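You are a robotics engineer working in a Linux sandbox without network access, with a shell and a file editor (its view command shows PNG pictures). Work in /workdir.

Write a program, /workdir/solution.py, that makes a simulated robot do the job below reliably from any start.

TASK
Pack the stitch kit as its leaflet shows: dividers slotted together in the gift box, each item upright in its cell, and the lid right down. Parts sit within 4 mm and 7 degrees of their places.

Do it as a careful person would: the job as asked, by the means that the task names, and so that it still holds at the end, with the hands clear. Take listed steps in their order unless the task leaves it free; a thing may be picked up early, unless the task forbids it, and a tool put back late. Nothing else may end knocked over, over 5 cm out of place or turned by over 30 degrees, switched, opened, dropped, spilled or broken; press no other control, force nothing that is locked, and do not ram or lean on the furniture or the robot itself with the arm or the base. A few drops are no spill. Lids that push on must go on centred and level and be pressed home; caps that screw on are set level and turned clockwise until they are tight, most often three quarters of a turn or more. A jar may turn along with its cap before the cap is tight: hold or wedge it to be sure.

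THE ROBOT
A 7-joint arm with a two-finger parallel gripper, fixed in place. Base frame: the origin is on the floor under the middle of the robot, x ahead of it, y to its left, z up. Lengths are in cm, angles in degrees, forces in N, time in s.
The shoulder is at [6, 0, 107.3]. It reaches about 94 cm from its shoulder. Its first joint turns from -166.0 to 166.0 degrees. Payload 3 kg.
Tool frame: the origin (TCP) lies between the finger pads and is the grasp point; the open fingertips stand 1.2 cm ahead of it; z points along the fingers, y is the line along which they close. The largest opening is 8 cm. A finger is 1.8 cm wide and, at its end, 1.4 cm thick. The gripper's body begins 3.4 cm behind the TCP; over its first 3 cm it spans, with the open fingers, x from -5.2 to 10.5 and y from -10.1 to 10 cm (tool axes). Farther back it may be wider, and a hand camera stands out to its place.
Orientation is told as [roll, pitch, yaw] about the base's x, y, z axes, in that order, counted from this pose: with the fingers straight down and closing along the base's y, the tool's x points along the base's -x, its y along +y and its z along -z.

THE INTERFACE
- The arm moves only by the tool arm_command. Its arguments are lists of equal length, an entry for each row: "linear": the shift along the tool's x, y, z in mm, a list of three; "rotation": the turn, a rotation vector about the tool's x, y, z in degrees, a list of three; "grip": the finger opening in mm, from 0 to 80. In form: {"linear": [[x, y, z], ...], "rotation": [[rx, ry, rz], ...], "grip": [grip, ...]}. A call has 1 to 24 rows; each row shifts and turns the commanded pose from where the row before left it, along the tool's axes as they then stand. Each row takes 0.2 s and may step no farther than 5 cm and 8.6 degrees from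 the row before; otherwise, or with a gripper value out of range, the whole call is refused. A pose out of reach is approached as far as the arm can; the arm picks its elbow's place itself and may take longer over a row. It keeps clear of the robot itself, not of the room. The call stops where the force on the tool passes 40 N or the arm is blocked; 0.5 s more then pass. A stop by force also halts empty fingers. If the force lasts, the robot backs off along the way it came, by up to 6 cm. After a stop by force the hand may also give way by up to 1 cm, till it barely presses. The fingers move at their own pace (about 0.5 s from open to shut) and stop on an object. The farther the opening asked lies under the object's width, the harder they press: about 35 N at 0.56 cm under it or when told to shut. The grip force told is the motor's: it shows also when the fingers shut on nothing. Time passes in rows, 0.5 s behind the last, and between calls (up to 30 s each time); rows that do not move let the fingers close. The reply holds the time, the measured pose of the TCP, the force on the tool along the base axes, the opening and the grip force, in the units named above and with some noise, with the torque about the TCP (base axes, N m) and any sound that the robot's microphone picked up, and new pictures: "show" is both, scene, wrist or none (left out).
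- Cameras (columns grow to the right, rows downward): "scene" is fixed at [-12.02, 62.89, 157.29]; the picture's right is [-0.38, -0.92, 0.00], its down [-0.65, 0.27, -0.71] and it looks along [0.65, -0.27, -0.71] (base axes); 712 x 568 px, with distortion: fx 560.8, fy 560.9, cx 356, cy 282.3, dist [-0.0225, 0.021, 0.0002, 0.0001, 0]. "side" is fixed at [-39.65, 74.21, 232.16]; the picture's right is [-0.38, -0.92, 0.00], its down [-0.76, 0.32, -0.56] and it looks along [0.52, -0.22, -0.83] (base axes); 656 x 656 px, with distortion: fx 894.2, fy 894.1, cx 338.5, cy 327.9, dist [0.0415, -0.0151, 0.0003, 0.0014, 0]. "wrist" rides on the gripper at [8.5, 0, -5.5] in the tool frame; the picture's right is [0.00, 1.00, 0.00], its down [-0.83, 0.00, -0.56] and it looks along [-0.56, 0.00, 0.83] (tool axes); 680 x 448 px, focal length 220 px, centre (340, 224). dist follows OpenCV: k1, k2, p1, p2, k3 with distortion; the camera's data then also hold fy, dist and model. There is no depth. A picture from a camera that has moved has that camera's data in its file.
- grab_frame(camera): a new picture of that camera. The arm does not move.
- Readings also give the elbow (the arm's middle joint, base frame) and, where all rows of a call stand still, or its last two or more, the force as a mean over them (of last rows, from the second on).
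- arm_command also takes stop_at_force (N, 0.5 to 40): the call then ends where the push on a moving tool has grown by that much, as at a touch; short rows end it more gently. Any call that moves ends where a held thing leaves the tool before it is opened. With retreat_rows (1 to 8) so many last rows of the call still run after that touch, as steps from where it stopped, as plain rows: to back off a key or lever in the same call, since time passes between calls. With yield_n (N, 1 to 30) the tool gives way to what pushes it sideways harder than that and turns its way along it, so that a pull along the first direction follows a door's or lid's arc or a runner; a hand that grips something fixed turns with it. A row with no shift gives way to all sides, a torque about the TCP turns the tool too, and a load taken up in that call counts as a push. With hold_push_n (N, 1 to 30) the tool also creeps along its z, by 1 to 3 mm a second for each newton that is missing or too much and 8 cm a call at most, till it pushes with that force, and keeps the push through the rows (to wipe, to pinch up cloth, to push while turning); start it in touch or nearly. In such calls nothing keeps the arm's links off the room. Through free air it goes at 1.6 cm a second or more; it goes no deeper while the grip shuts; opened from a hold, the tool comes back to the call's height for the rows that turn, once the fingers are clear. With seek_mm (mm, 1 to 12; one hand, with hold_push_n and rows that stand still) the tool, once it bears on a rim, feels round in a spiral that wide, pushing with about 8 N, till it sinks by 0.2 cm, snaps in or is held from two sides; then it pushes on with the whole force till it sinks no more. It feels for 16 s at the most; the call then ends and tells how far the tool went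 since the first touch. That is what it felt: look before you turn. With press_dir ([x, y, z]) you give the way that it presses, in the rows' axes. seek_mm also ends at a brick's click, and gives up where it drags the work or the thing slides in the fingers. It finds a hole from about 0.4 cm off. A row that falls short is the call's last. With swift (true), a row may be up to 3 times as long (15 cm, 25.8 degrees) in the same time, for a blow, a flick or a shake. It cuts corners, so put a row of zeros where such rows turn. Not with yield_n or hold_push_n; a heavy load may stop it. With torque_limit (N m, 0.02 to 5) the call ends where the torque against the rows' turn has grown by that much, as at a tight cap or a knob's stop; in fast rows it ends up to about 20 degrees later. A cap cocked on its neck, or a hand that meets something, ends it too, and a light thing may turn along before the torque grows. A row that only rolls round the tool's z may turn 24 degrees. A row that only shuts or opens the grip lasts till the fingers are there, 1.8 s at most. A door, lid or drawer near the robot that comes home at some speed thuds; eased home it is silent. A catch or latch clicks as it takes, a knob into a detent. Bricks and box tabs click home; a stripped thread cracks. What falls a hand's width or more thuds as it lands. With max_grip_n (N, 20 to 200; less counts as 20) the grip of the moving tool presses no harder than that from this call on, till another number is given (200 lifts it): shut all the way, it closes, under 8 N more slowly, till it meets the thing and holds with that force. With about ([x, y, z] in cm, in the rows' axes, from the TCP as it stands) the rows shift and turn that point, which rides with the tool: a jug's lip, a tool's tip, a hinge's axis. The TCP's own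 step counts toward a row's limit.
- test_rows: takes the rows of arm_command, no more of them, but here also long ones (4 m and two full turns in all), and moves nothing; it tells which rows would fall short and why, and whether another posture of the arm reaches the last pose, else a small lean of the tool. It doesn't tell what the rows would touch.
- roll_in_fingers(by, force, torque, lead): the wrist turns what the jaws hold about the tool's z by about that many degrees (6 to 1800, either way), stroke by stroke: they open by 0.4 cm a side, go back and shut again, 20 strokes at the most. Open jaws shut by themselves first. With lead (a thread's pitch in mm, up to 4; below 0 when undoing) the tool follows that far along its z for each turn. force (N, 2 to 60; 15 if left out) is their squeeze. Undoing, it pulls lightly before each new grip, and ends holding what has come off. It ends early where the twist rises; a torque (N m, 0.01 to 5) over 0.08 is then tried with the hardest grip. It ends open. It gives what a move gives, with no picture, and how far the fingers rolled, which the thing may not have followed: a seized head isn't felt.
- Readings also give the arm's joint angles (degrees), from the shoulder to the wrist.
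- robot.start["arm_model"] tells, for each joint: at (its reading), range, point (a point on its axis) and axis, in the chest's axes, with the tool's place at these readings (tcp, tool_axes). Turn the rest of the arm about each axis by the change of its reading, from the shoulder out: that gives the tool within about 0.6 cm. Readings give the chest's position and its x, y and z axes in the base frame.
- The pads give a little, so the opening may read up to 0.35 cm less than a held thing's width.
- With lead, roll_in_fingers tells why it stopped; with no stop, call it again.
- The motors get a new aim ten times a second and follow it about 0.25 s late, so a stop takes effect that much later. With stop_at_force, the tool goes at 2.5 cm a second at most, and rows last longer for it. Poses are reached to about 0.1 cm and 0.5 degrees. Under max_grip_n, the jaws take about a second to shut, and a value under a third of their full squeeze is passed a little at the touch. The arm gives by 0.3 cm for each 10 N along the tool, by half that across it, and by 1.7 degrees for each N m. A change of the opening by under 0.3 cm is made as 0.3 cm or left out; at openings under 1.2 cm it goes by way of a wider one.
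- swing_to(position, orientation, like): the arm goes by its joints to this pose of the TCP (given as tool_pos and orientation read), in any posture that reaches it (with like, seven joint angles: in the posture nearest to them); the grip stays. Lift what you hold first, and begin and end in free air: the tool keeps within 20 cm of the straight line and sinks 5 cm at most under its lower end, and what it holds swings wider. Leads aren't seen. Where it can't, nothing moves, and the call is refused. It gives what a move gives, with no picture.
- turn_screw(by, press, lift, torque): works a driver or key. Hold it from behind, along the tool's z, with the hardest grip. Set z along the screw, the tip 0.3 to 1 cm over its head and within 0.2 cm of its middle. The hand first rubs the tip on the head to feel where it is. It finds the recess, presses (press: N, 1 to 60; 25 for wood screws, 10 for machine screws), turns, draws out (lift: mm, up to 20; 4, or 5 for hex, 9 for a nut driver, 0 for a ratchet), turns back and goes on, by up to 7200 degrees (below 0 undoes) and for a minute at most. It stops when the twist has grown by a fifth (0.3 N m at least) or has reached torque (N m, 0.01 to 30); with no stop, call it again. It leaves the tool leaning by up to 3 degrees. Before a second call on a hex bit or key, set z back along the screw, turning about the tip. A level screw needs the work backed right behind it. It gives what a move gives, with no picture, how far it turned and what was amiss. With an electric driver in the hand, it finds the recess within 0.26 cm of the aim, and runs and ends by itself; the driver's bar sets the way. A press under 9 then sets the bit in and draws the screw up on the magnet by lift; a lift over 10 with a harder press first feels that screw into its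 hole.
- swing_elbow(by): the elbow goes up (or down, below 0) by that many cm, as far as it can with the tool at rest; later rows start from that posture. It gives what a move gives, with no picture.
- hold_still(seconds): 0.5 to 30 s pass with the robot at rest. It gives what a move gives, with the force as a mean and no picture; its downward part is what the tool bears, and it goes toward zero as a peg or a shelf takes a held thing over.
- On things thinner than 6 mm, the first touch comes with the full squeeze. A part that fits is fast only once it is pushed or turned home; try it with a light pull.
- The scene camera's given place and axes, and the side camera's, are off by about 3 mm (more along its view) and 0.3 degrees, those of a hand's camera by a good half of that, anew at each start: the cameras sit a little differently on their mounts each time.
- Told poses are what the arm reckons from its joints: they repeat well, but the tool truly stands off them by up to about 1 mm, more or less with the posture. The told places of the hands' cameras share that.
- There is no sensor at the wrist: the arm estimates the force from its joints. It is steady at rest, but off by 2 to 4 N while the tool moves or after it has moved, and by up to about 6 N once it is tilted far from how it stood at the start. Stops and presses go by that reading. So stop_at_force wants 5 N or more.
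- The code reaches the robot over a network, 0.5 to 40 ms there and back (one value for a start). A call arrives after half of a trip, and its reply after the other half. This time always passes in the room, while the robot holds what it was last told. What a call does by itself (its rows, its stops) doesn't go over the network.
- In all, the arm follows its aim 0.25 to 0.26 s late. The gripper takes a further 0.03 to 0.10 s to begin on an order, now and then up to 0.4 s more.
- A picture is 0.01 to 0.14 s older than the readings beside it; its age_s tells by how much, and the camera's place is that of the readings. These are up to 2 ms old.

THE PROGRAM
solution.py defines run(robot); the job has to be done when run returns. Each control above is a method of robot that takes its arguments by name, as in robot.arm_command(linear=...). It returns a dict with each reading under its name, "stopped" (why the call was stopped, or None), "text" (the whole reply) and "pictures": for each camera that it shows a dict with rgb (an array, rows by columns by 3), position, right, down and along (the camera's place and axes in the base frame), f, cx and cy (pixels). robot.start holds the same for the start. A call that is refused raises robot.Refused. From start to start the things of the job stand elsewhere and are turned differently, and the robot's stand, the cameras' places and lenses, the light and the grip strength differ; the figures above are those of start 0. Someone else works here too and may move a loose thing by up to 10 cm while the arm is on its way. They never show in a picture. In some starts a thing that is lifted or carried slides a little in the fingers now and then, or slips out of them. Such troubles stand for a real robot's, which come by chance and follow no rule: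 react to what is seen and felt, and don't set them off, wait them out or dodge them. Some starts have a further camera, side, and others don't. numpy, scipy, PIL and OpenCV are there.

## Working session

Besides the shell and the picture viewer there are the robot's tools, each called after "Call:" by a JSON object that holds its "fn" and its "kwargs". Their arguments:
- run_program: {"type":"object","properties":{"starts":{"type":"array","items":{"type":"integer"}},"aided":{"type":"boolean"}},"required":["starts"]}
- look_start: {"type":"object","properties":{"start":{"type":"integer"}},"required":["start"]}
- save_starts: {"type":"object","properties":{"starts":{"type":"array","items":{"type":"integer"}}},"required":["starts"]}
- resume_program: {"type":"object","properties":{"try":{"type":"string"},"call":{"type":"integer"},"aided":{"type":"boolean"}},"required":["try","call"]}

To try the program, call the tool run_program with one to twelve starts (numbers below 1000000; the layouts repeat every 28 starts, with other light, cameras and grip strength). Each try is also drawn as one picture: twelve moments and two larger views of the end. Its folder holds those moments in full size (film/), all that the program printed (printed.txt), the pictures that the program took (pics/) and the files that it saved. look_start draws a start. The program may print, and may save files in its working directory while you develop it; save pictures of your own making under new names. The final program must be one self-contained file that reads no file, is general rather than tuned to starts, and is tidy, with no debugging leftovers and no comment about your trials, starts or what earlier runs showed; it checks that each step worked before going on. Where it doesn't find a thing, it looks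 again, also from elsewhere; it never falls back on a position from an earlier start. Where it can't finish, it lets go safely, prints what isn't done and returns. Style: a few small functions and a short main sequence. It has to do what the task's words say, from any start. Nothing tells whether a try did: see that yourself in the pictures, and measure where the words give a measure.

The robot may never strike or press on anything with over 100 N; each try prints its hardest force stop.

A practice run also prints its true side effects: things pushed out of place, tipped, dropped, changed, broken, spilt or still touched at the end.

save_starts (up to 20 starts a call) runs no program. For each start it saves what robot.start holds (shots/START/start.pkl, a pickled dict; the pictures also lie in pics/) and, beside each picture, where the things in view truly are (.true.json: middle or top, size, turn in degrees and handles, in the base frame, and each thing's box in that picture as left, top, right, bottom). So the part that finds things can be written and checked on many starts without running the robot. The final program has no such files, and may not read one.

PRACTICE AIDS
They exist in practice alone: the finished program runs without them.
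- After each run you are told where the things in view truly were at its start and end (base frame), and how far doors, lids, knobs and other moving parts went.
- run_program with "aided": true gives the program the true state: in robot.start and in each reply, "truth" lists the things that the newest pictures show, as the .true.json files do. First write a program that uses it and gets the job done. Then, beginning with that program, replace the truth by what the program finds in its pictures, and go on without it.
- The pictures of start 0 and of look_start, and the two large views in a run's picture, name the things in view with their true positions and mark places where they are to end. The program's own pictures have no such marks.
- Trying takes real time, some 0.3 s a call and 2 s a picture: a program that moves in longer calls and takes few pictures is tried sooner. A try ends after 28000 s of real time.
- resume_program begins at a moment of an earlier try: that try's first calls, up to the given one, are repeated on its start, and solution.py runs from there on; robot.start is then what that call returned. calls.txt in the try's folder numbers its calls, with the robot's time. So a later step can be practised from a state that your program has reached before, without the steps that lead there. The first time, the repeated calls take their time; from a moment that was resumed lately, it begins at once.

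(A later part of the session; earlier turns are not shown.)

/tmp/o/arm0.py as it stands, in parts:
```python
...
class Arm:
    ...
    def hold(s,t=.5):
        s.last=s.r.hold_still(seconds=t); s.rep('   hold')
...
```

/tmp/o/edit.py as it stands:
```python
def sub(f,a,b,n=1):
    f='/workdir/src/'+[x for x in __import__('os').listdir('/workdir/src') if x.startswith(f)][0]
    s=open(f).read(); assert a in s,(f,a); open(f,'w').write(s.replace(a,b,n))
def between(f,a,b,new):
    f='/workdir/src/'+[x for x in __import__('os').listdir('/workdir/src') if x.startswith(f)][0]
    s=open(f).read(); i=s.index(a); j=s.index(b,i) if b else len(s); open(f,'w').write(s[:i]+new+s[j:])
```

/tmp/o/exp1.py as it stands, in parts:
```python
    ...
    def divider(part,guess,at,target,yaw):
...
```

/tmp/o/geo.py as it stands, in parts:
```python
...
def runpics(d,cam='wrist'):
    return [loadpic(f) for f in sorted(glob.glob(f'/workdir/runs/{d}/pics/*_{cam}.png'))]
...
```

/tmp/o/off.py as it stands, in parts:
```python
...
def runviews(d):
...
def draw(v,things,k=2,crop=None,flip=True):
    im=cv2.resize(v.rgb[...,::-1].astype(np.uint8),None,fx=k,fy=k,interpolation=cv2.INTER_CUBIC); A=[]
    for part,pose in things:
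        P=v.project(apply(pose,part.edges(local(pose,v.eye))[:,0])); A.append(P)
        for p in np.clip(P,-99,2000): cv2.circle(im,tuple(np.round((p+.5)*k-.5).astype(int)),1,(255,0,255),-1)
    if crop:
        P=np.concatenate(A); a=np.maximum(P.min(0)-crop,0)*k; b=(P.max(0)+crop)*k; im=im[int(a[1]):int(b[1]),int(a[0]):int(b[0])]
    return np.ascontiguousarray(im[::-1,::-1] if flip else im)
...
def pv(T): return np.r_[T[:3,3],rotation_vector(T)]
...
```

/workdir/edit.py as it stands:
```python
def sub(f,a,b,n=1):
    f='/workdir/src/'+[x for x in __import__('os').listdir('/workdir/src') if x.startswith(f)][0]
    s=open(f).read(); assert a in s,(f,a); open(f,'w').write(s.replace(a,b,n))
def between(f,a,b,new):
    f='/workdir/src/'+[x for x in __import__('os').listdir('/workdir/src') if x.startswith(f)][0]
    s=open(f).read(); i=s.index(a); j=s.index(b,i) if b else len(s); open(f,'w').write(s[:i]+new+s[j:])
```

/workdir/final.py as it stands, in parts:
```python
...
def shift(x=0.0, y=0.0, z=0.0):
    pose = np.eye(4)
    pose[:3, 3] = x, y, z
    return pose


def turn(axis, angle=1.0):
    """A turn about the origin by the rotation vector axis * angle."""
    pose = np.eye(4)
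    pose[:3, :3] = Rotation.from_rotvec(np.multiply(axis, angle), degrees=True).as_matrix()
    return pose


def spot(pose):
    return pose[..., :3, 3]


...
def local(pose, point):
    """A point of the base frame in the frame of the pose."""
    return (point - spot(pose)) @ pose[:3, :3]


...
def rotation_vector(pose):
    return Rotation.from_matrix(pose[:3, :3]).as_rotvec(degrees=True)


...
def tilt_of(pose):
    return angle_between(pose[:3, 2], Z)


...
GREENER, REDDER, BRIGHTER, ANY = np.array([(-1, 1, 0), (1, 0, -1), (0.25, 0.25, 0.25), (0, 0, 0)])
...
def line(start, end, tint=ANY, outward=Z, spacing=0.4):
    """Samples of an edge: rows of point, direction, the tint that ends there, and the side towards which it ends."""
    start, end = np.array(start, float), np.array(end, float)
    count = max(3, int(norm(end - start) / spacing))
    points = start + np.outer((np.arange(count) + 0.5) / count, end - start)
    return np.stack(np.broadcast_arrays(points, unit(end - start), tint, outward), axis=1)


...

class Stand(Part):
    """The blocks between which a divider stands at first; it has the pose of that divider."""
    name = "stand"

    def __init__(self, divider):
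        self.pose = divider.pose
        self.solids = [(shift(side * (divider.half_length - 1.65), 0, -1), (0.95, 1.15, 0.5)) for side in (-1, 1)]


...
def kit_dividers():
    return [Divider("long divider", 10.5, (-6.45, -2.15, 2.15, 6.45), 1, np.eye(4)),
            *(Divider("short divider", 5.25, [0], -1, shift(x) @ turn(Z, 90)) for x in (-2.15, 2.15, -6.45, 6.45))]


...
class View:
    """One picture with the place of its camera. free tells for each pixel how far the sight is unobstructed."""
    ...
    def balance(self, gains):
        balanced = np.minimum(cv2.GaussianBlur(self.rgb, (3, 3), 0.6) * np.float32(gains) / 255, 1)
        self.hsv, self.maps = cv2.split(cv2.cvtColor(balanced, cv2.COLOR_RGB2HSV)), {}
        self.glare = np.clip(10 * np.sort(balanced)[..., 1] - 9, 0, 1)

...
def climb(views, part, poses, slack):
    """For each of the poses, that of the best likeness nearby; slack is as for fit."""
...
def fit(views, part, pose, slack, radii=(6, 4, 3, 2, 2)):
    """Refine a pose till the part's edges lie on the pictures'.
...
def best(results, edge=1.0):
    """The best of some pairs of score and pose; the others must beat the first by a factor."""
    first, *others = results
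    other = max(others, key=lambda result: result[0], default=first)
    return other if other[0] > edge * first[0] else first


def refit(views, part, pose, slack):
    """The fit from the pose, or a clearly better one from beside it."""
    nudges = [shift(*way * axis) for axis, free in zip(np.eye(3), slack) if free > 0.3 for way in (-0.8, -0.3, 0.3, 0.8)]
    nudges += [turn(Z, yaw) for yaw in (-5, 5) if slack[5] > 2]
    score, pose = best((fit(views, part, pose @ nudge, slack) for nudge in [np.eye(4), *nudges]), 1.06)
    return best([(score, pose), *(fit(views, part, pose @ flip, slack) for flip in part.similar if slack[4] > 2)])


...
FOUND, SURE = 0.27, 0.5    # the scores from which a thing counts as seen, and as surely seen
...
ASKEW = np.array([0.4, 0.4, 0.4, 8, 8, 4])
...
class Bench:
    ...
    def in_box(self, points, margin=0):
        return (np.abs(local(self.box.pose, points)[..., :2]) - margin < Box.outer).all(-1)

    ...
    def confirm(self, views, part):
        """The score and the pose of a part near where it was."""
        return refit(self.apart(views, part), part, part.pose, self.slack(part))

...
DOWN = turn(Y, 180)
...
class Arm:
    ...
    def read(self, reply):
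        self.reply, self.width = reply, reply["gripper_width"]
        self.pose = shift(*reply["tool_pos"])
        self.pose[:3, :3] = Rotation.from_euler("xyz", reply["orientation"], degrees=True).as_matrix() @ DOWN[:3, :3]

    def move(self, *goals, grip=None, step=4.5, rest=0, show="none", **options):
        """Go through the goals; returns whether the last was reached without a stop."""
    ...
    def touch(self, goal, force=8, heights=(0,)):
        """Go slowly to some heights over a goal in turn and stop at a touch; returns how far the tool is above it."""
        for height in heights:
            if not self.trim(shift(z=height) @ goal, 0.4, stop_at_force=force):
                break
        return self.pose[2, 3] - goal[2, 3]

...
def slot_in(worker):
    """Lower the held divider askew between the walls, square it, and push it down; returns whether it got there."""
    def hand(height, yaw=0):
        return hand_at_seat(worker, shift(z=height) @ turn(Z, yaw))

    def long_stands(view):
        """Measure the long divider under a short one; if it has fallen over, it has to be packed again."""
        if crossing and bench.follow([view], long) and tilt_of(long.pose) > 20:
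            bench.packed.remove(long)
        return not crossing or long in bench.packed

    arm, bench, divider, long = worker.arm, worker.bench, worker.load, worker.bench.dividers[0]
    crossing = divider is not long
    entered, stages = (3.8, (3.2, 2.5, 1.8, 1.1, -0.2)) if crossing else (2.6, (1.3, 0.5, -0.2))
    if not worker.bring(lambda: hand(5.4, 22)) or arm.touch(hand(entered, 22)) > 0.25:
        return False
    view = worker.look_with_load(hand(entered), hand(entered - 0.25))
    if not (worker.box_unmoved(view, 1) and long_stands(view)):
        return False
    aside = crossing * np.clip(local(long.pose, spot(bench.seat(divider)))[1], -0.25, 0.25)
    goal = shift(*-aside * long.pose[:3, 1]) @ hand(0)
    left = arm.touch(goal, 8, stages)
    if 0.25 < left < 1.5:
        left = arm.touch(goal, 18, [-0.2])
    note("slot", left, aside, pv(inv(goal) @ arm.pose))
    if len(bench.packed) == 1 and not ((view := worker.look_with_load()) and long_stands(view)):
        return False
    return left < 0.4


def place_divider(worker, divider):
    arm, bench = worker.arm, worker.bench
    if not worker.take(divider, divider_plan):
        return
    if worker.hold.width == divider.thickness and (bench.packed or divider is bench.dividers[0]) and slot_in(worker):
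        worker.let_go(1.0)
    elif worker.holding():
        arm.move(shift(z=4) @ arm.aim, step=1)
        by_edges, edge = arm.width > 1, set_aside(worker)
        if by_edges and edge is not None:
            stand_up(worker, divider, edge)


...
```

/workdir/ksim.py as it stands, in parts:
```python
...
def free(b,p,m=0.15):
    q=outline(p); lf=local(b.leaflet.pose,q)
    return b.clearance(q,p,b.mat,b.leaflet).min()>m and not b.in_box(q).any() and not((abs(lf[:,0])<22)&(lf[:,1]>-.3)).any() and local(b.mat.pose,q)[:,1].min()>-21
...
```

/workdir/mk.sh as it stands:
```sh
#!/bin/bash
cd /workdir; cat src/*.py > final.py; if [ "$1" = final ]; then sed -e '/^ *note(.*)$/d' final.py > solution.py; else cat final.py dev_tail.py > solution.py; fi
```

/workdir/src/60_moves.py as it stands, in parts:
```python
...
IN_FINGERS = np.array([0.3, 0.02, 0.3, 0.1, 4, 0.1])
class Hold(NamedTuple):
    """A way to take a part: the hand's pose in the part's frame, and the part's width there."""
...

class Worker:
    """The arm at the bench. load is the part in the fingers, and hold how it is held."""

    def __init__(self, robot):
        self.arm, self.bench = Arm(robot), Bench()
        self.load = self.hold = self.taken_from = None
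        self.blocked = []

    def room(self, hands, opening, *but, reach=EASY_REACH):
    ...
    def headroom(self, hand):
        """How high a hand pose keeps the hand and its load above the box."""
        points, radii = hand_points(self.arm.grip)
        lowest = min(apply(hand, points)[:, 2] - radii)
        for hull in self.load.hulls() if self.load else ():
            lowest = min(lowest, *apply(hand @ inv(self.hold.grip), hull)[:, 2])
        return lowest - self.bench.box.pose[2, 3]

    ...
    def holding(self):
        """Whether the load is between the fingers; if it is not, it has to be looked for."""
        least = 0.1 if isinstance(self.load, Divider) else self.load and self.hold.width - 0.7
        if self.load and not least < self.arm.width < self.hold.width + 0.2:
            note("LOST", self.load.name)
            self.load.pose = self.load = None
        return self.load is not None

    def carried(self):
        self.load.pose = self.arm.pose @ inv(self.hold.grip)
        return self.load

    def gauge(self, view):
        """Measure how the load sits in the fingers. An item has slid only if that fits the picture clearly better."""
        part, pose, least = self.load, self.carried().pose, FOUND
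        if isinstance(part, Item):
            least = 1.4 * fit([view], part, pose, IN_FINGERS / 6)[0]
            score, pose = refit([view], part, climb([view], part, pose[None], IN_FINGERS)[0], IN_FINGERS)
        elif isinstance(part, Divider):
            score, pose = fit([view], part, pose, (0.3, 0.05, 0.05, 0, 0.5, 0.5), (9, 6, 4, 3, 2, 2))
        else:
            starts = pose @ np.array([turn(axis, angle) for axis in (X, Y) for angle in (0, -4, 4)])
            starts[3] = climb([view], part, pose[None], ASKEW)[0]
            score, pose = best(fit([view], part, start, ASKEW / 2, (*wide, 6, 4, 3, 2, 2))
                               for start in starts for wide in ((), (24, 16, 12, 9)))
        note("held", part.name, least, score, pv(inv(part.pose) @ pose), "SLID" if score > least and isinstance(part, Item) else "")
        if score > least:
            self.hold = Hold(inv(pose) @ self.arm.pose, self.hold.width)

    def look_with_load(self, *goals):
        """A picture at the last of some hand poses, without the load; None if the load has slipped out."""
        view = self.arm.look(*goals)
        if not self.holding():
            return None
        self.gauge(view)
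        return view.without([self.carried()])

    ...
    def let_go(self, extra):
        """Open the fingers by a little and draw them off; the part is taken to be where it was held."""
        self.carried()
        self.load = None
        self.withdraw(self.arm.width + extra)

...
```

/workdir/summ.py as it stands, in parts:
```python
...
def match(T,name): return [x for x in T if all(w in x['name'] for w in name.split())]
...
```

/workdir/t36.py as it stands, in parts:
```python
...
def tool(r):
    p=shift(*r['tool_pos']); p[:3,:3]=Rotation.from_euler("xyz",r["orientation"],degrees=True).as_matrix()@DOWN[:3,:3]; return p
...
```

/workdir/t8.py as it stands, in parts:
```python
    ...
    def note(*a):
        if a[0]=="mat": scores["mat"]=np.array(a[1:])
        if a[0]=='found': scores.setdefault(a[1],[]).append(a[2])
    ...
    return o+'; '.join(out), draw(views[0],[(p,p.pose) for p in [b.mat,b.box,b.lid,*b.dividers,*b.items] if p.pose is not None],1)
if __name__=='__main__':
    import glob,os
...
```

View /workdir/v/a.png

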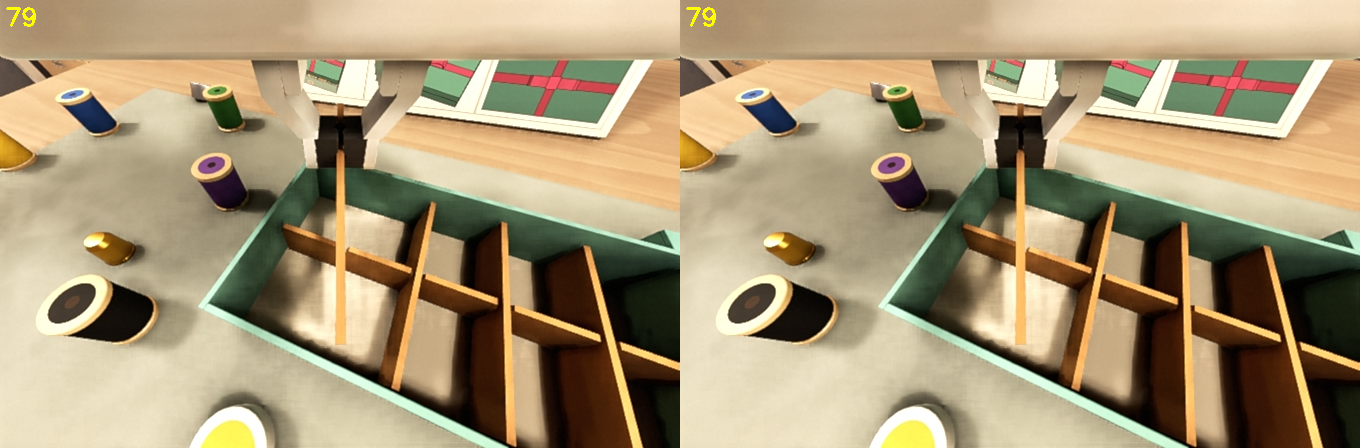

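```bash
cd /workdir && export OMP_NUM_THREADS=1 OPENBLAS_NUM_THREADS=1; cat > t50.py <<'E'
from off import *
import glob,os,re,pickle
def nums(s): return [float(x) for x in re.findall(r'-?\d+\.\d*',s)]
D=[]
for d in sorted(glob.glob('runs/0[23]*')):
    d=os.path.basename(d)
    if d[:3] not in('020','021','022','028','030','032'): continue
    N=open(f'runs/{d}/notes.txt').read().split('\n'); V=None; tk=None
    for n in N:
        m=re.match(r'\[(\d+)\] (take|held) (short|long) divider',n)
        if not m: continue
        v=nums(n)
        if m[2]=='take': tk=v; first=True; continue
        if V is None:
            V=runviews(d); g=nums([x for x in N if '] box' in x][0])[-3:]
        w=V[int(m[1])]; w.balance(g)
        if w.width>1: continue
        ts=[t for t in w.truth if m[3] in t['name']]
        if not ts: continue
        t=min(ts,key=lambda t:norm(np.array(t['centre'])-spot(w.tool)))
        grip=shift(*tk[1:4])@turn(tk[4:7])@DOWN; pose=w.tool@inv(grip); e=local(pose,np.array(t['centre']))
        if norm(e)>3: continue
        w.maps={}; w.truth=None
        if first or abs(e[2])>.2 or t['tilt']>2:
            D.append(dict(run=d,call=int(m[1]),kind=m[3],e=e,tilt=t['tilt'],pose=pose,grip=grip,score=v[1],first=first,rgb=w.rgb.astype(np.uint8),cam=w.camera,free=w.free>0,g=g))
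            if abs(e[2])>.2 or t['tilt']>2: print(d,m[1],m[3],e,t['tilt'],v[1],pv(grip@DOWN)[[0,4]])
        first=False
pickle.dump(D,open('/tmp/heldd.pkl','wb')); print(len(D))
for k in('short','long'): print(k,np.percentile([x['score'] for x in D if x['kind']==k],[0,2,10,50,90]))
E
time python3 t50.py
```

```text
020_start10 15 long [-0.06 -0.02 -0.34] 0 0.3 [ 0. -0.]
020_start10 17 long [-0.05  0.03 -0.3 ] 0 0.34 [ 0. -0.]
020_start10 46 short [-0.05 -0.01 -0.21] 1 0.55 [ 2.6 -0. ]
020_start11 80 short [-0.1   0.   -0.27] 3 0.55 [ 2.6 -0. ]
020_start13 46 short [-0.11  0.08 -0.3 ] 3 0.52 [ 2.6 -0. ]
020_start13 48 short [-0.11 -0.   -0.31] 2 0.5 [ 2.6 -0. ]
020_start13 78 short [-0.05  0.04 -0.35] 4 0.51 [ 2.6 -0. ]
020_start13 80 short [-0.07  0.02 -0.36] 4 0.43 [ 2.6 -0. ]
020_start9 29 short [ 0.02 -0.02 -0.27] 2 0.49 [-2.6 -0. ]
020_start9 31 short [-0.03  0.02 -0.22] 2 0.4 [-2.6 -0. ]
020_start9 62 short [ 0.09 -0.03 -0.21] 2 0.52 [-2.6 -0. ]
020_start9 64 short [ 0.05  0.06 -0.21] 2 0.49 [-2.6 -0. ]
020_start9 78 short [ 0.12  0.01 -0.25] 2 0.52 [-2.6 -0. ]
020_start9 80 short [ 0.07 -0.04 -0.23] 2 0.43 [-2.6 -0. ]
021_start17 62 short [ 0.04  0.02 -0.46] 4 0.48 [ 2.6 -0. ]
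021_start17 64 short [ 0.09 -0.02 -0.4 ] 5 0.39 [ 2.6 -0. ]
021_start17 106 short [-0.09 -0.04 -0.2 ] 0 0.49 [ 2.6 -0. ]
021_start22 15 long [ 0.    0.01 -0.29] 0 0.29 [ 0. -0.]
021_start22 17 long [ 0.06 -0.03 -0.27] 0 0.32 [ 0. -0.]
021_start22 30 short [-0.04 -0.05 -0.32] 2 0.54 [ 2.6 -0. ]
021_start22 32 short [ 0.05 -0.01 -0.31] 3 0.46 [ 2.6 -0. ]
021_start22 38 short [ 0.08 -0.07 -0.29] 1 0.46 [ 2.6 -0. ]
021_start23 15 long [ 0.02 -0.02 -0.23] 2 0.25 [ 0. -0.]
021_start23 30 short [ 0.04  0.02 -0.21] 0 0.6 [ 2.6 -0. ]
021_start23 32 short [-0.02 -0.01 -0.24] 1 0.59 [ 2.6 -0. ]
021_start23 38 short [-0.01  0.04 -0.21] 0 0.41 [ 2.6 -0. ]
021_start23 47 short [-0.05 -0.04 -0.34] 0 0.58 [ 2.6 -0. ]
021_start23 49 short [-0.05 -0.01 -0.27] 1 0.57 [ 2.6 -0. ]
021_start23 63 short [-0.04 -0.06 -0.22] 1 0.5 [ 2.6 -0. ]
021_start23 65 short [ 0.01 -0.06 -0.27] 1 0.45 [ 2.6 -0. ]
021_start25 30 short [ 0.05 -0.03 -0.26] 3 0.54 [-2.6 -0. ]
021_start25 32 short [ 0.1   0.02 -0.27] 2 0.48 [-2.6 -0. ]
021_start25 38 short [ 0.11 -0.02 -0.25] 0 0.52 [-2.6 -0. ]
022_start1 62 short [ 0.02  0.07 -0.23] 2 0.37 [ 2.6 -0. ]
022_start1 64 short [ 0.03  0.02 -0.24] 1 0.37 [ 2.6 -0. ]
022_start6 31 short [ 0.02  0.02 -0.46] 2 0.59 [ 2.6 -0. ]
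022_start6 33 short [ 0.02  0.01 -0.5 ] 2 0.51 [ 2.6 -0. ]
022_start6 39 short [-0.12  0.01 -0.36] 0 0.47 [ 2.6 -0. ]
022_start6 48 short [ 0.07  0.   -0.23] 0 0.56 [-2.6 -0. ]
022_start6 64 short [-0.02 -0.01 -0.27] 0 0.56 [-2.6 -0. ]
022_start6 66 short [ 0.04 -0.   -0.24] 0 0.51 [-2.6 -0. ]
022_start6 80 short [ 0.08  0.05 -0.4 ] 4 0.43 [ 2.6 -0. ]
022_start6 82 short [ 0.    0.02 -0.48] 3 0.38 [ 2.6 -0. ]
028_start12 33 short [-0.12  0.02 -0.24] 0 0.56 [-2.6 -0. ]
028_start12 39 short [-0.13  0.03 -0.23] 0 0.44 [-2.6 -0. ]
028_start16 66 short [-0.02  0.01 -0.21] 0 0.58 [ 2.6 -0. ]
028_start18 48 short [-0.04  0.1  -0.25] 1 0.54 [ 2.6 -0. ]
028_start18 50 short [-0.1   0.07 -0.27] 0 0.48 [ 2.6 -0. ]
028_start19 48 short [ 0.16 -0.08 -0.21] 0 0.54 [-2.6 -0. ]
028_start26 32 short [-0.04  0.04 -0.2 ] 1 0.44 [ 2.6 -0. ]
028_start26 38 short [-0.07  0.01 -0.22] 1 0.38 [ 2.6 -0. ]
028_start7 15 long [-0.04  0.05 -0.29] 0 0.24 [ 0. -0.]
028_start7 17 long [-0.03  0.03 -0.36] 0 0.33 [ 0. -0.]
028_start8 37 short [-0.13  0.01 -0.22] 0 0.49 [ 2.6 -0. ]
030_start56 50 short [-0.   -0.02 -0.21] 0 0.48 [-2.6 -0. ]
030_start59 60 short [-0.08  0.02 -0.23] 0 0.52 [ 2.6 -0. ]
030_start60 31 short [-0.04  0.01 -0.23] 0 0.14 [-2.6 -0. ]
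030_start60 33 short [-0.07  0.03 -0.3 ] 0 0.16 [-2.6 -0. ]
030_start60 39 short [-0.03 -0.03 -0.22] 0 0.08 [-2.6 -0. ]
030_start61 64 short [ 0.11  0.01 -0.28] 0 0.5 [-2.6 -0. ]
030_start61 66 short [ 0.07 -0.02 -0.22] 0 0.52 [-2.6 -0. ]
030_start61 80 short [-0.14  0.   -0.21] 1 0.51 [ 2.6 -0. ]
030_start61 82 short [-0.17 -0.   -0.2 ] 1 0.46 [ 2.6 -0. ]
030_start66 15 long [ 0.06 -0.01 -0.42] 0 0.23 [ 0. -0.]
030_start66 17 long [ 0.08 -0.05 -0.51] 0 0.31 [ 0. -0.]
030_start67 46 short [ 0.04 -0.02 -0.23] 0 0.61 [-2.6 -0. ]
030_start67 62 short [ 0.04  0.07 -0.37] 6 0.52 [ 2.6 -0. ]
030_start67 64 short [ 0.01  0.02 -0.43] 5 0.52 [ 2.6 -0. ]
030_start67 69 short [-0.01 -0.04 -0.44] 6 0.56 [ 2.6 -0. ]
030_start67 81 short [ 0.09  0.03 -0.24] 1 0.54 [ 2.6 -0. ]
030_start70 30 short [ 0.02  0.01 -0.22] 1 0.52 [-2.6 -0. ]
030_start70 32 short [ 0.04  0.04 -0.26] 1 0.44 [-2.6 -0. ]
030_start70 38 short [ 0.04  0.06 -0.21] 1 0.31 [-2.6 -0. ]
030_start71 29 short [-0.03  0.04 -0.22] 3 0.32 [ 2.6 -0. ]
030_start71 48 short [-0.07  0.08 -0.22] 2 0.51 [ 2.6 -0. ]
032_start60 32 short [ 0.01 -0.   -0.26] 0 0.16 [-2.6 -0. ]
032_start60 34 short [-0.01 -0.   -0.21] 0 0.15 [-2.6 -0. ]
032_start60 40 short [ 0.03 -0.05 -0.22] 0 0.08 [-2.6 -0. ]
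032_start66 15 long [ 0.04  0.01 -0.22] 0 0.29 [ 0. -0.]
032_start66 31 short [-0.08 -0.02 -0.21] 1 0.41 [ 2.6 -0. ]
032_start66 79 short [ 0.07 -0.01 -0.51] 7 0.32 [ 2.6 -0. ]
032_start66 81 short [ 0.03 -0.02 -0.54] 7 0.39 [ 2.6 -0. ]
032_start66 85 short [-0.02 -0.11  0.11] 4 0.23 [ 2.6 -0. ]
032_start66 99 short [-0.04  0.03 -0.21] 1 0.47 [-2.6 -0. ]
032_start66 118 short [-0.3   0.05 -0.65] 9 0.44 [-2.6 -0. ]
275
short [0.08 0.15 0.41 0.52 0.58]
long [0.21 0.22 0.23 0.3  0.36]
real	7m37.369s
user	7m17.734s
sys	0m6.299s
```

```bash
cd /workdir && export OMP_NUM_THREADS=1 OPENBLAS_NUM_THREADS=1; cat > t51.py <<'E'
from off import *
import pickle
D=pickle.load(open('/tmp/heldd.pkl','rb'))
def view(x):
    v=View(dict(rgb=x['rgb'],f=220,cx=340,cy=224),x['cam'],x['g']); v.free=v.free*x['free']; return v
def part(x): return kit_dividers()[int(x['kind']=='short')]
if __name__=='__main__':
    import collections
    print(collections.Counter((x['kind'],round(inv(x['grip'])[0,3],1),round(tilt_of(x['grip']@DOWN))) for x in D))
    ims=[]
    for r,c in (('032_start66',79),('032_start66',81),('030_start67',62),('022_start6',31),('032_start60',32),('030_start57',29),('030_start58',29),('030_start71',29)):
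        x=min([x for x in D if x['run']==r and x['kind']=='short'],key=lambda x:abs(x['call']-c)); v=view(x)
        im=draw(v,[(part(x),x['pose'])],2)[100:760,600:760].copy(); cv2.putText(im,f"{r[9:]}:{x['tilt']}",(2,20),0,.7,(0,255,255),2); ims.append(im)
    cv2.imwrite('v/a.png',np.hstack(ims))
E
python3 t51.py; python3 -c "
import geo; print(geo.runpics('032_start60')[3]['f'],geo.runpics('032_start66')[3]['f'])"
```

```text
Counter({('short', np.float64(2.6), 0): 217, ('long', np.float64(0.0), 0): 49, ('short', np.float64(-2.6), 0): 9})
219.9 219.9
```

View /workdir/v/a.png

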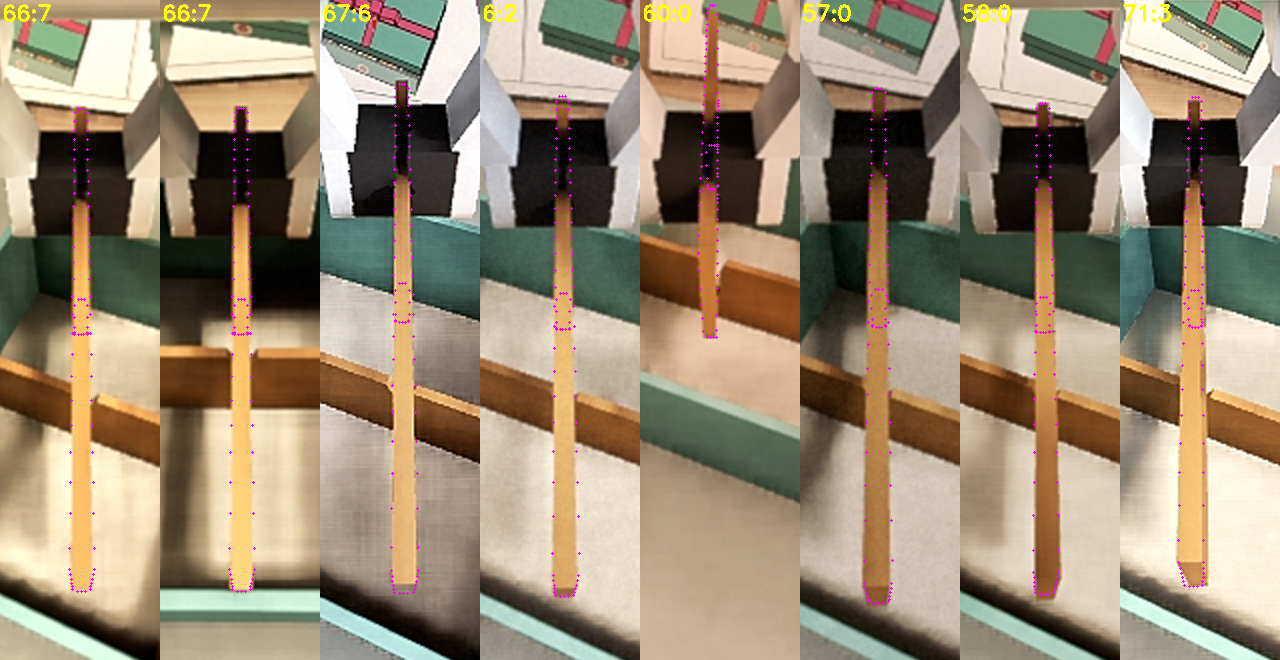

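```bash
cd /workdir && export OMP_NUM_THREADS=1 OPENBLAS_NUM_THREADS=1; cat > t52.py <<'E'
from t51 import *
import collections
def view(x):
    v=View(dict(rgb=x['rgb'],f=219.9,cx=340,cy=224),x['cam'],x['g']); v.free=v.free*x['free']; return v
class Edge(Part):
    """top edge and end of a held divider"""
    def __init__(s,d,spacing,corner): s.h=d.half_length; s.sp=spacing; s.corner=corner
    def edges(s,eye):
        h=s.h; E=[line((-h,y,1.5),(h,y,1.5),REDDER,Z+np.sign(y)*Y,s.sp) for y in(-.15,.15)]
        for e in(-1,1):
            seen=e*eye[0]>h
            E.append(line((e*h,-.1,1.5),(e*h,.1,1.5),ANY if seen else REDDER,e*X,s.corner))
            if seen: E.append(line((e*h,-.1,-1.5),(e*h,.1,-1.5),REDDER,e*X-Z,s.corner))
        return np.concatenate(E)
def est(x,mode):
    v=view(x); p=part(x); g=shift(*spot(x['grip'])); sg=-np.sign(g[0,3]) or 1
    q=p if mode==0 else Edge(p,*[(0.2,.05),(0.1,.05),(.2,.025)][mode-1])
    R=[fit([v],q,x['pose']@g@shift(z=-.1)@turn(Y,sg*a)@inv(g),(0.2,0.05,0.3,0,4,0.5),(6,4,3,2,2)) for a in(0,4,8)]
    s,pose=best(R); e=inv(x['pose'])@pose
    return s,sg*rotation_vector(e)[1],e[0,3],e[2,3]
if __name__=='__main__':
  S_=[x for x in D if x['kind']=='short' and inv(x['grip'])[0,3]>0]
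  for mode in range(4):
    R=np.array([[x['tilt'],x['e'][0],x['e'][2],*est(x,mode)] for x in S_]); print('mode',mode,'score',np.percentile(R[:,3],[2,50]),'x err',(R[:,5]-R[:,1]).std().round(2),'z err',(R[:,6]-R[:,2]).mean().round(2),(R[:,6]-R[:,2]).std().round(2))
    for lo,hi in((0,0),(1,1),(2,3),(4,9)):
        r=R[(R[:,0]>=lo)&(R[:,0]<=hi)]; print('  ',lo,hi,len(r),np.percentile(r[:,4]-r[:,0],[0,5,25,50,75,95,100]).round(1))
E
time python3 t52.py
```

```text
mode 0 score [0.35 0.53] x err 0.06 z err 0.1 0.13
   0 0 148 [-1.  -0.5 -0.1  0.1  0.4  1.   5.7]
   1 1 25 [-3.4 -3.4 -1.9 -1.  -0.5  1.8  3. ]
   2 3 32 [-7.5 -6.1 -2.5 -1.7 -0.4  0.9  1.4]
   4 9 12 [-6.8 -6.5 -2.3 -0.6  0.2  0.7  0.8]
mode 1 score [0.73 0.88] x err 0.09 z err 0.13 0.17
   0 0 148 [-3.6 -2.7 -0.1  0.4  0.6  2.2  6.8]
   1 1 25 [-5.4 -4.2 -1.2 -0.8 -0.4  2.2  4.3]
   2 3 32 [-10.6  -6.5  -3.3  -1.3  -0.3   4.    5.8]
   4 9 12 [-7.  -5.  -1.4 -0.1  0.2  0.8  1. ]
mode 2 score [0.74 0.88] x err 0.1 z err 0.15 0.18
   0 0 148 [-3.7 -2.9 -0.3  0.3  0.6  1.5  6.9]
   1 1 25 [-5.5 -4.6 -1.5 -1.  -0.5 -0.3  4.6]
   2 3 32 [-9.9 -8.  -4.4 -1.3 -0.4  0.8  5.6]
   4 9 12 [-7.4 -7.3 -1.1 -0.6  0.3  0.9  0.9]
mode 3 score [0.72 0.87] x err 0.09 z err 0.11 0.17
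   0 0 148 [-3.6 -2.   0.1  0.4  0.7  2.5  6.9]
   1 1 25 [-3.  -1.4 -1.  -0.6 -0.4  2.3  4.3]
   2 3 32 [-9.4 -6.9 -2.1 -1.3 -0.3  4.1  5.8]
   4 9 12 [-5.7 -4.4 -1.4 -0.1  0.3  0.8  1.1]
real	1m4.427s
user	1m2.959s
sys	0m1.936s
```

```bash
cd /workdir && export OMP_NUM_THREADS=1 OPENBLAS_NUM_THREADS=1; cat > t53.py <<'E'
from t52 import *
S_=[x for x in D if x['kind']=='short' and inv(x['grip'])[0,3]>0]; ims=[]
for x in S_:
    a,b=est(x,0),est(x,3)
    if abs(a[1]-x['tilt'])>2.4 or x['tilt']>3:
        print(x['run'],x['call'],x['tilt'],x['e'],np.array(a),np.array(b))
        if x['first'] and abs(a[1]-x['tilt'])>2.4:
            im=draw(view(x),[],2)[100:760,620:740].copy(); cv2.putText(im,f"{x['run'][9:]}:{x['call']}",(2,20),0,.7,(0,0,255),2); ims.append(im)
cv2.imwrite('v/a.png',np.hstack(ims[:11]))
E
python3 t53.py
```

```text
020_start13 78 4 [-0.05  0.04 -0.35] [ 0.48  4.11  0.02 -0.18] [ 0.93  4.18 -0.02 -0.17]
020_start13 80 4 [-0.07  0.02 -0.36] [ 0.43  4.53 -0.   -0.19] [ 0.79  4.37  0.01 -0.18]
020_start9 29 2 [ 0.02 -0.02 -0.27] [ 0.52 -1.15 -0.04 -0.01] [ 0.9  -0.94  0.13  0.05]
021_start17 62 4 [ 0.04  0.02 -0.46] [ 0.53  3.79  0.06 -0.3 ] [ 0.9   4.22  0.06 -0.34]
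021_start17 64 5 [ 0.09 -0.02 -0.4 ] [ 0.47  4.    0.05 -0.28] [ 0.83  4.06  0.05 -0.29]
021_start17 79 2 [-0.01  0.02 -0.11] [ 0.48 -5.53  0.05  0.35] [ 0.77 -5.03 -0.06  0.36]
021_start22 38 1 [ 0.08 -0.07 -0.29] [ 0.49  4.02  0.05 -0.34] [ 0.93 -0.17 -0.12  0.05]
021_start23 63 1 [-0.04 -0.06 -0.22] [ 0.52 -2.29 -0.02  0.06] [ 0.88 -0.06 -0.03 -0.11]
021_start23 65 1 [ 0.01 -0.06 -0.27] [ 0.47 -2.4  -0.02  0.05] [ 0.84 -0.02 -0.03 -0.13]
022_start1 62 2 [ 0.02  0.07 -0.23] [ 0.39 -2.73  0.02  0.27] [ 0.72  0.32 -0.    0.03]
022_start3 78 2 [-0.01 -0.02 -0.11] [ 0.5  -1.11  0.1   0.1 ] [ 0.82 -1.47  0.11  0.13]
022_start4 62 2 [-0.09  0.06 -0.05] [ 0.46 -2.95 -0.06  0.11] [ 0.82 -2.44 -0.2   0.14]
022_start5 63 0 [ 0.24  0.02 -0.19] [ 0.38  3.95  0.14 -0.11] [ 0.8  -0.38  0.03 -0.07]
022_start6 39 0 [-0.12  0.01 -0.36] [0.57 5.74 0.06 0.02] [0.87 6.39 0.03 0.15]
022_start6 80 4 [ 0.08  0.05 -0.4 ] [ 0.45  4.57  0.07 -0.3 ] [ 0.86  5.08  0.07 -0.33]
028_start26 38 1 [-0.07  0.01 -0.22] [ 0.43 -2.05 -0.1   0.08] [ 0.83 -2.   -0.18  0.12]
028_start8 62 2 [-0.03  0.04 -0.14] [ 0.47 -5.39 -0.02  0.34] [ 0.79 -4.71 -0.38  0.46]
030_start67 29 2 [ 0.13 -0.01 -0.12] [ 0.51 -1.59  0.06  0.02] [ 0.87 -2.29  0.03  0.06]
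030_start67 62 6 [ 0.04  0.07 -0.37] [ 0.57  5.49  0.07 -0.37] [ 0.95  5.84  0.07 -0.39]
030_start67 64 5 [ 0.01  0.02 -0.43] [ 0.58  5.85  0.07 -0.4 ] [ 0.93  5.6   0.06 -0.38]
030_start67 69 6 [-0.01 -0.04 -0.44] [ 0.64  5.34  0.08 -0.35] [ 1.    5.9   0.07 -0.39]
030_start70 30 1 [ 0.02  0.01 -0.22] [ 0.55 -2.38 -0.06  0.07] [ 0.72  0.68 -0.07 -0.17]
030_start71 29 3 [-0.03  0.04 -0.22] [ 0.33 -0.83 -0.04  0.64] [ 0.8   1.9  -0.09  0.89]
032_start66 79 7 [ 0.07 -0.01 -0.51] [ 0.36  4.21 -0.01 -0.28] [ 0.92  5.74 -0.03 -0.37]
032_start66 81 7 [ 0.03 -0.02 -0.54] [ 0.48  4.82 -0.03 -0.51] [ 0.76  5.11 -0.05 -0.31]
032_start66 85 4 [-0.02 -0.11  0.11] [ 0.32 -2.79  0.02  0.3 ] [ 0.81 -1.69 -0.1   0.27]
032_start66 118 9 [-0.3   0.05 -0.65] [ 0.45  2.72 -0.18 -0.32] [ 0.9   5.61 -0.18 -0.21]
```

View /workdir/v/a.png

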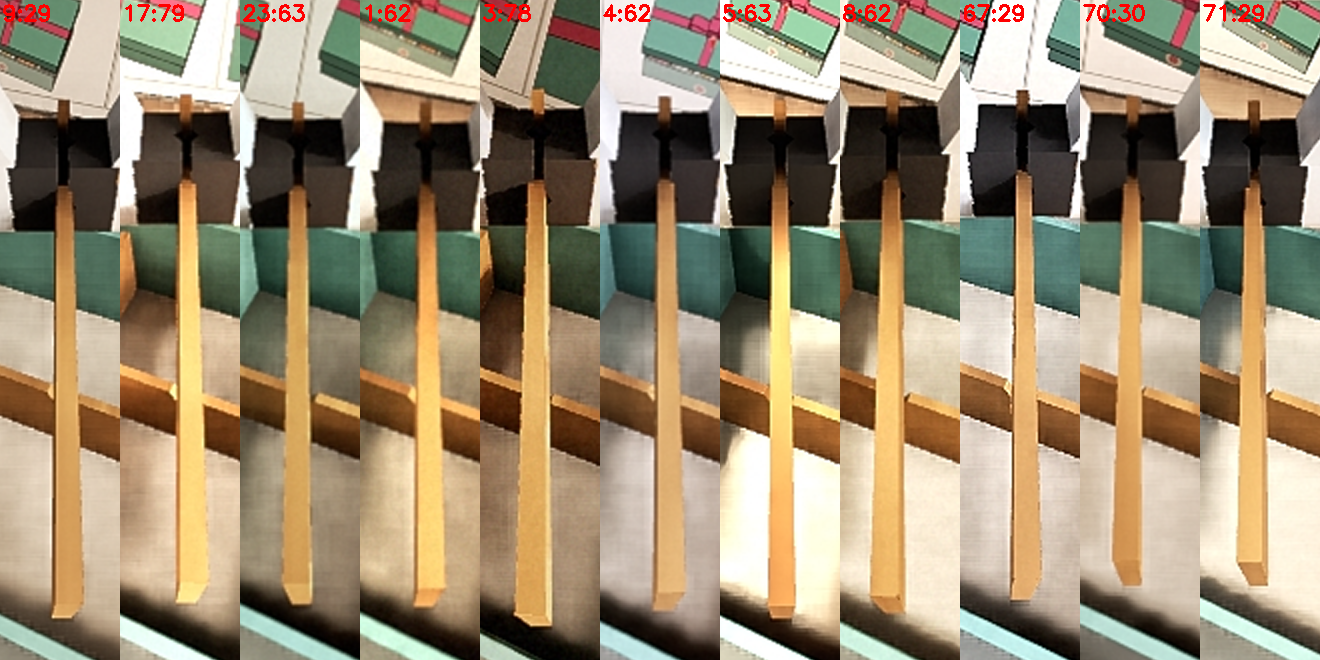

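```bash
cd /workdir && export OMP_NUM_THREADS=1 OPENBLAS_NUM_THREADS=1; python3 - <<'E'
from edit import *
sub('20','''class Stand(Part):''','''class Ridge(Part):
    """The top edge and the corners of a divider, which show how one in the fingers is pitched."""

    def __init__(self, divider):
        self.half = divider.half_length

    def edges(self, eye):
        edges = [line((-self.half, y, 1.5), (self.half, y, 1.5), REDDER, Z + np.sign(y) * Y, 0.2) for y in (-0.15, 0.15)]
        for end in (-1, 1):
            for z, tint in ((1.5, ANY), (-1.5, REDDER)) if end * eye[0] > self.half else [(1.5, REDDER)]:
                edges.append(line((end * self.half, -0.1, z), (end * self.half, 0.1, z), tint, end * X + z * Z, 0.025))
        return np.concatenate(edges)


class Stand(Part):''')
between('60','    def gauge','    def look_with_load','''    def gauge(self, view):
        """Measure how the load sits in the fingers."""
        part, pose = self.load, self.carried().pose
        if isinstance(part, Item):
            pose = gauge_item(view, part, pose)
        elif isinstance(part, Divider):
            pose = gauge_divider(view, part, pose, spot(self.hold.grip))
        else:
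            pose = gauge_lid(view, part, pose)
        note("held", part.name, pv(inv(part.pose) @ pose), "SLID" if norm(rotation_vector(inv(part.pose) @ pose)) > 2 else "")
        self.hold = Hold(inv(pose) @ self.arm.pose, self.hold.width)

''')
sub('60','''class Worker:''','''def gauge_item(view, item, pose):
    """An item has slid in the fingers only if that fits the picture clearly better."""
    slid = refit([view], item, climb([view], item, pose[None], IN_FINGERS)[0], IN_FINGERS)
    return best([(fit([view], item, pose, IN_FINGERS / 6)[0], pose), slid], 1.4)[1]


def gauge_divider(view, divider, pose, held_at):
    """A divider may sit off along its length; held off its middle, its longer arm may have sagged."""
    sag = -np.sign(held_at[0]) * Y
    if abs(held_at[0]) > 1:
        starts = [pose @ shift(*held_at) @ turn(sag, angle) @ shift(*-held_at - 0.1 * Z) for angle in (0, 4, 8)]
        score, sagged = best(fit([view], Ridge(divider), start, (0.2, 0.05, 0.3, 0, 4, 0.5)) for start in starts)
        if score > 0.65 and rotation_vector(inv(pose) @ sagged) @ sag > 2.5:
            return sagged
    return best([(FOUND, pose), fit([view], divider, pose, (0.3, 0.05, 0.05, 0, 0.5, 0.5), (9, 6, 4, 3, 2, 2))])[1]


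def gauge_lid(view, lid, pose):
    """The lid may have tipped any way in the fingers."""
    starts = pose @ np.array([turn(axis, angle) for axis in (X, Y) for angle in (0, -4, 4)])
    starts[3] = climb([view], lid, pose[None], ASKEW)[0]
    fits = [fit([view], lid, start, ASKEW / 2, (*wide, 6, 4, 3, 2, 2)) for start in starts for wide in ((), (24, 16, 12, 9))]
    return best([(FOUND, pose), *fits])[1]


class Worker:''')
sub('70','''    if 0.25 < left < 1.5:
''','''    if 0.25 < left < 3:
''')
sub('70','''def place_divider(worker, divider):''','''def back_out(worker):
    """Draw the held divider up out of the box; returns whether it came free. If the box comes too, it is set back."""
    arm, bench, low = worker.arm, worker.bench, worker.arm.aim
    if bench.in_box(spot(low)) and worker.headroom(low) < -1:
        view = worker.look_with_load(shift(z=2) @ low)
        note("back out", view and bench.confirm([view], bench.box)[0])
        if view and bench.confirm([view], bench.box)[0] < FOUND:
            arm.touch(low, 28, (0, -1.5))
            worker.let_go(1.0)
    arm.move(shift(z=4) @ low, step=1)
    return worker.holding()


def place_divider(worker, divider):''')
sub('70','''    elif worker.holding():
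        arm.move(shift(z=4) @ arm.aim, step=1)
        by_edges''','''    elif worker.holding() and back_out(worker):
        by_edges''')
E
./mk.sh; cat > t54.py <<'E'
from t52 import *
for x in D:
    if x['kind']=='long': continue
    p=gauge_divider(view(x),part(x),x['pose'],spot(x['grip'])); e=pv(inv(x['pose'])@p)
    if abs(e[4])>2 or x['tilt']>3 or inv(x['grip'])[0,3]<0: print(x['run'],x['call'],round(inv(x['grip'])[0,3],1),x['tilt'],x['e'],e, np.array(est(x,3)))
E
python3 t54.py
```

```text
020_start11 80 2.6 3 [-0.1   0.   -0.27] [-0.01  0.   -0.2   0.   -3.07  0.02] [ 0.89  3.07 -0.01 -0.2 ]
020_start13 46 2.6 3 [-0.11  0.08 -0.3 ] [ 0.02  0.01 -0.19 -0.   -2.57  0.1 ] [ 0.95  2.57  0.02 -0.19]
020_start13 48 2.6 2 [-0.11 -0.   -0.31] [-0.    0.   -0.16  0.   -2.78  0.05] [ 0.87  2.78 -0.   -0.16]
020_start13 78 2.6 4 [-0.05  0.04 -0.35] [-0.02  0.   -0.17 -0.   -4.2   0.05] [ 0.93  4.18 -0.02 -0.17]
020_start13 80 2.6 4 [-0.07  0.02 -0.36] [ 0.01 -0.   -0.19 -0.   -4.4   0.12] [ 0.79  4.37  0.01 -0.18]
020_start14 62 -2.6 0 [-0.18 -0.03 -0.07] [ 0.  0.  0. -0. -0. -0.] [ 0.48 -1.38  0.2  -0.17]
021_start17 29 2.6 2 [ 0.08  0.04 -0.2 ] [ 0.08  0.   -0.18  0.   -2.62  0.05] [ 0.9   2.62  0.08 -0.18]
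021_start17 62 2.6 4 [ 0.04  0.02 -0.46] [ 0.06  0.   -0.34 -0.   -4.22  0.05] [ 0.9   4.22  0.06 -0.34]
021_start17 64 2.6 5 [ 0.09 -0.02 -0.4 ] [ 0.05  0.   -0.29  0.   -4.06  0.08] [ 0.83  4.06  0.05 -0.29]
021_start22 38 2.6 1 [ 0.08 -0.07 -0.29] [-0.05 -0.01  0.24 -0.   -2.53  0.  ] [ 0.93 -0.17 -0.12  0.05]
021_start25 30 2.6 3 [ 0.05 -0.03 -0.26] [ 0.08 -0.01 -0.19  0.    2.59 -0.11] [ 0.95  2.59  0.08 -0.19]
022_start4 78 -2.6 1 [-0.04  0.04 -0.13] [ 0. -0.  0.  0. -0.  0.] [ 0.54 10.16 -0.11 -0.38]
022_start6 31 2.6 2 [ 0.02  0.02 -0.46] [ 0.08  0.   -0.61  0.   -5.45 -0.02] [ 0.94  5.45  0.08 -0.61]
022_start6 33 2.6 2 [ 0.02  0.01 -0.5 ] [ 0.09  0.01 -0.17 -0.   -7.88  0.  ] [ 0.83  7.81  0.09 -0.17]
022_start6 39 2.6 0 [-0.12  0.01 -0.36] [ 0.03  0.01  0.15 -0.   -6.39  0.08] [0.87 6.39 0.03 0.15]
022_start6 66 2.6 0 [ 0.04 -0.   -0.24] [-0.07 -0.01  0.02 -0.    3.37 -0.04] [0.81 0.74 0.05 0.27]
022_start6 80 2.6 4 [ 0.08  0.05 -0.4 ] [ 0.06  0.01 -0.33 -0.   -5.09  0.01] [ 0.86  5.08  0.07 -0.33]
022_start6 82 2.6 3 [ 0.    0.02 -0.48] [ 0.06  0.01 -0.13  0.   -8.   -0.01] [ 0.79  7.92  0.06 -0.13]
028_start12 31 2.6 0 [-0.15 -0.04 -0.19] [ 0.02 -0.   -0.09  0.    3.65  0.03] [ 0.87  3.64  0.02 -0.09]
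028_start12 48 2.6 0 [-0.15 -0.01 -0.08] [-0.05  0.01 -0.34  0.    3.92  0.01] [ 0.85  3.92 -0.05 -0.34]
028_start12 80 -2.6 0 [-0.02  0.01 -0.09] [-0.  0.  0.  0.  0.  0.] [ 0.44  9.53 -0.12 -0.32]
028_start19 29 2.6 1 [ 0.08  0.04 -0.06] [-0.05  0.01 -0.32 -0.   -3.82  0.01] [ 0.86  3.82 -0.05 -0.32]
028_start19 48 2.6 0 [ 0.16 -0.08 -0.21] [ 0.06 -0.02  0.03 -0.    2.63 -0.01] [0.74 2.62 0.06 0.03]
028_start27 64 2.6 0 [-0.06  0.04 -0.09] [ 0.02  0.01 -0.28  0.    3.21  0.14] [ 0.85  2.2   0.06 -0.19]
030_start59 93 2.6 0 [ 0.1  -0.02 -0.14] [-0.04 -0.02  0.45  0.01 -3.72 -0.32] [ 0.74  3.72 -0.04  0.45]
030_start60 31 -2.6 0 [-0.04  0.01 -0.23] [ 0.  0.  0.  0. -0. -0.] [ 0.3   9.18 -0.12 -0.31]
030_start60 33 -2.6 0 [-0.07  0.03 -0.3 ] [ 0. -0.  0. -0.  0. -0.] [ 0.33  0.21 -0.03 -0.21]
030_start60 39 -2.6 0 [-0.03 -0.03 -0.22] [ 0. -0.  0. -0.  0. -0.] [ 0.28  7.28 -0.13  0.  ]
030_start61 66 2.6 0 [ 0.07 -0.02 -0.22] [-0.01 -0.01 -0.13  0.01  3.43  0.1 ] [ 0.83  3.41 -0.   -0.13]
030_start66 47 2.6 0 [-0.09 -0.04  0.01] [ 0.12  0.01  0.17 -0.   -6.91  0.09] [0.78 6.91 0.12 0.17]
030_start67 62 2.6 6 [ 0.04  0.07 -0.37] [ 0.07  0.   -0.39 -0.   -5.84  0.03] [ 0.95  5.84  0.07 -0.39]
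030_start67 64 2.6 5 [ 0.01  0.02 -0.43] [ 0.06  0.   -0.38 -0.   -5.62  0.03] [ 0.93  5.6   0.06 -0.38]
030_start67 69 2.6 6 [-0.01 -0.04 -0.44] [ 0.07  0.   -0.39 -0.   -5.89  0.05] [ 1.    5.9   0.07 -0.39]
032_start60 32 -2.6 0 [ 0.01 -0.   -0.26] [ 0.  0. -0. -0. -0.  0.] [ 0.36 -2.87  0.32 -0.03]
032_start60 34 -2.6 0 [-0.01 -0.   -0.21] [ 0.  0.  0. -0.  0.  0.] [ 0.33  0.34  0.02 -0.18]
032_start60 40 -2.6 0 [ 0.03 -0.05 -0.22] [ 0. -0.  0.  0. -0. -0.] [ 0.28  7.11 -0.15 -0.08]
032_start66 31 2.6 1 [-0.08 -0.02 -0.21] [ 0.1   0.02  0.02 -0.   -5.36  0.08] [0.83 5.28 0.1  0.01]
032_start66 47 2.6 0 [-0.14 -0.07 -0.02] [ 0.1   0.01  0.18 -0.   -6.88  0.05] [0.79 6.88 0.1  0.18]
032_start66 79 2.6 7 [ 0.07 -0.01 -0.51] [-0.03  0.01 -0.37  0.   -5.74  0.03] [ 0.92  5.74 -0.03 -0.37]
032_start66 81 2.6 7 [ 0.03 -0.02 -0.54] [-0.05  0.01 -0.31 -0.   -5.1   0.02] [ 0.76  5.11 -0.05 -0.31]
032_start66 85 2.6 4 [-0.02 -0.11  0.11] [-0.  0.  0.  0. -0. -0.] [ 0.81 -1.69 -0.1   0.27]
032_start66 118 2.6 9 [-0.3   0.05 -0.65] [-0.18 -0.   -0.2  -0.01  5.75 -0.11] [ 0.9   5.61 -0.18 -0.21]
```

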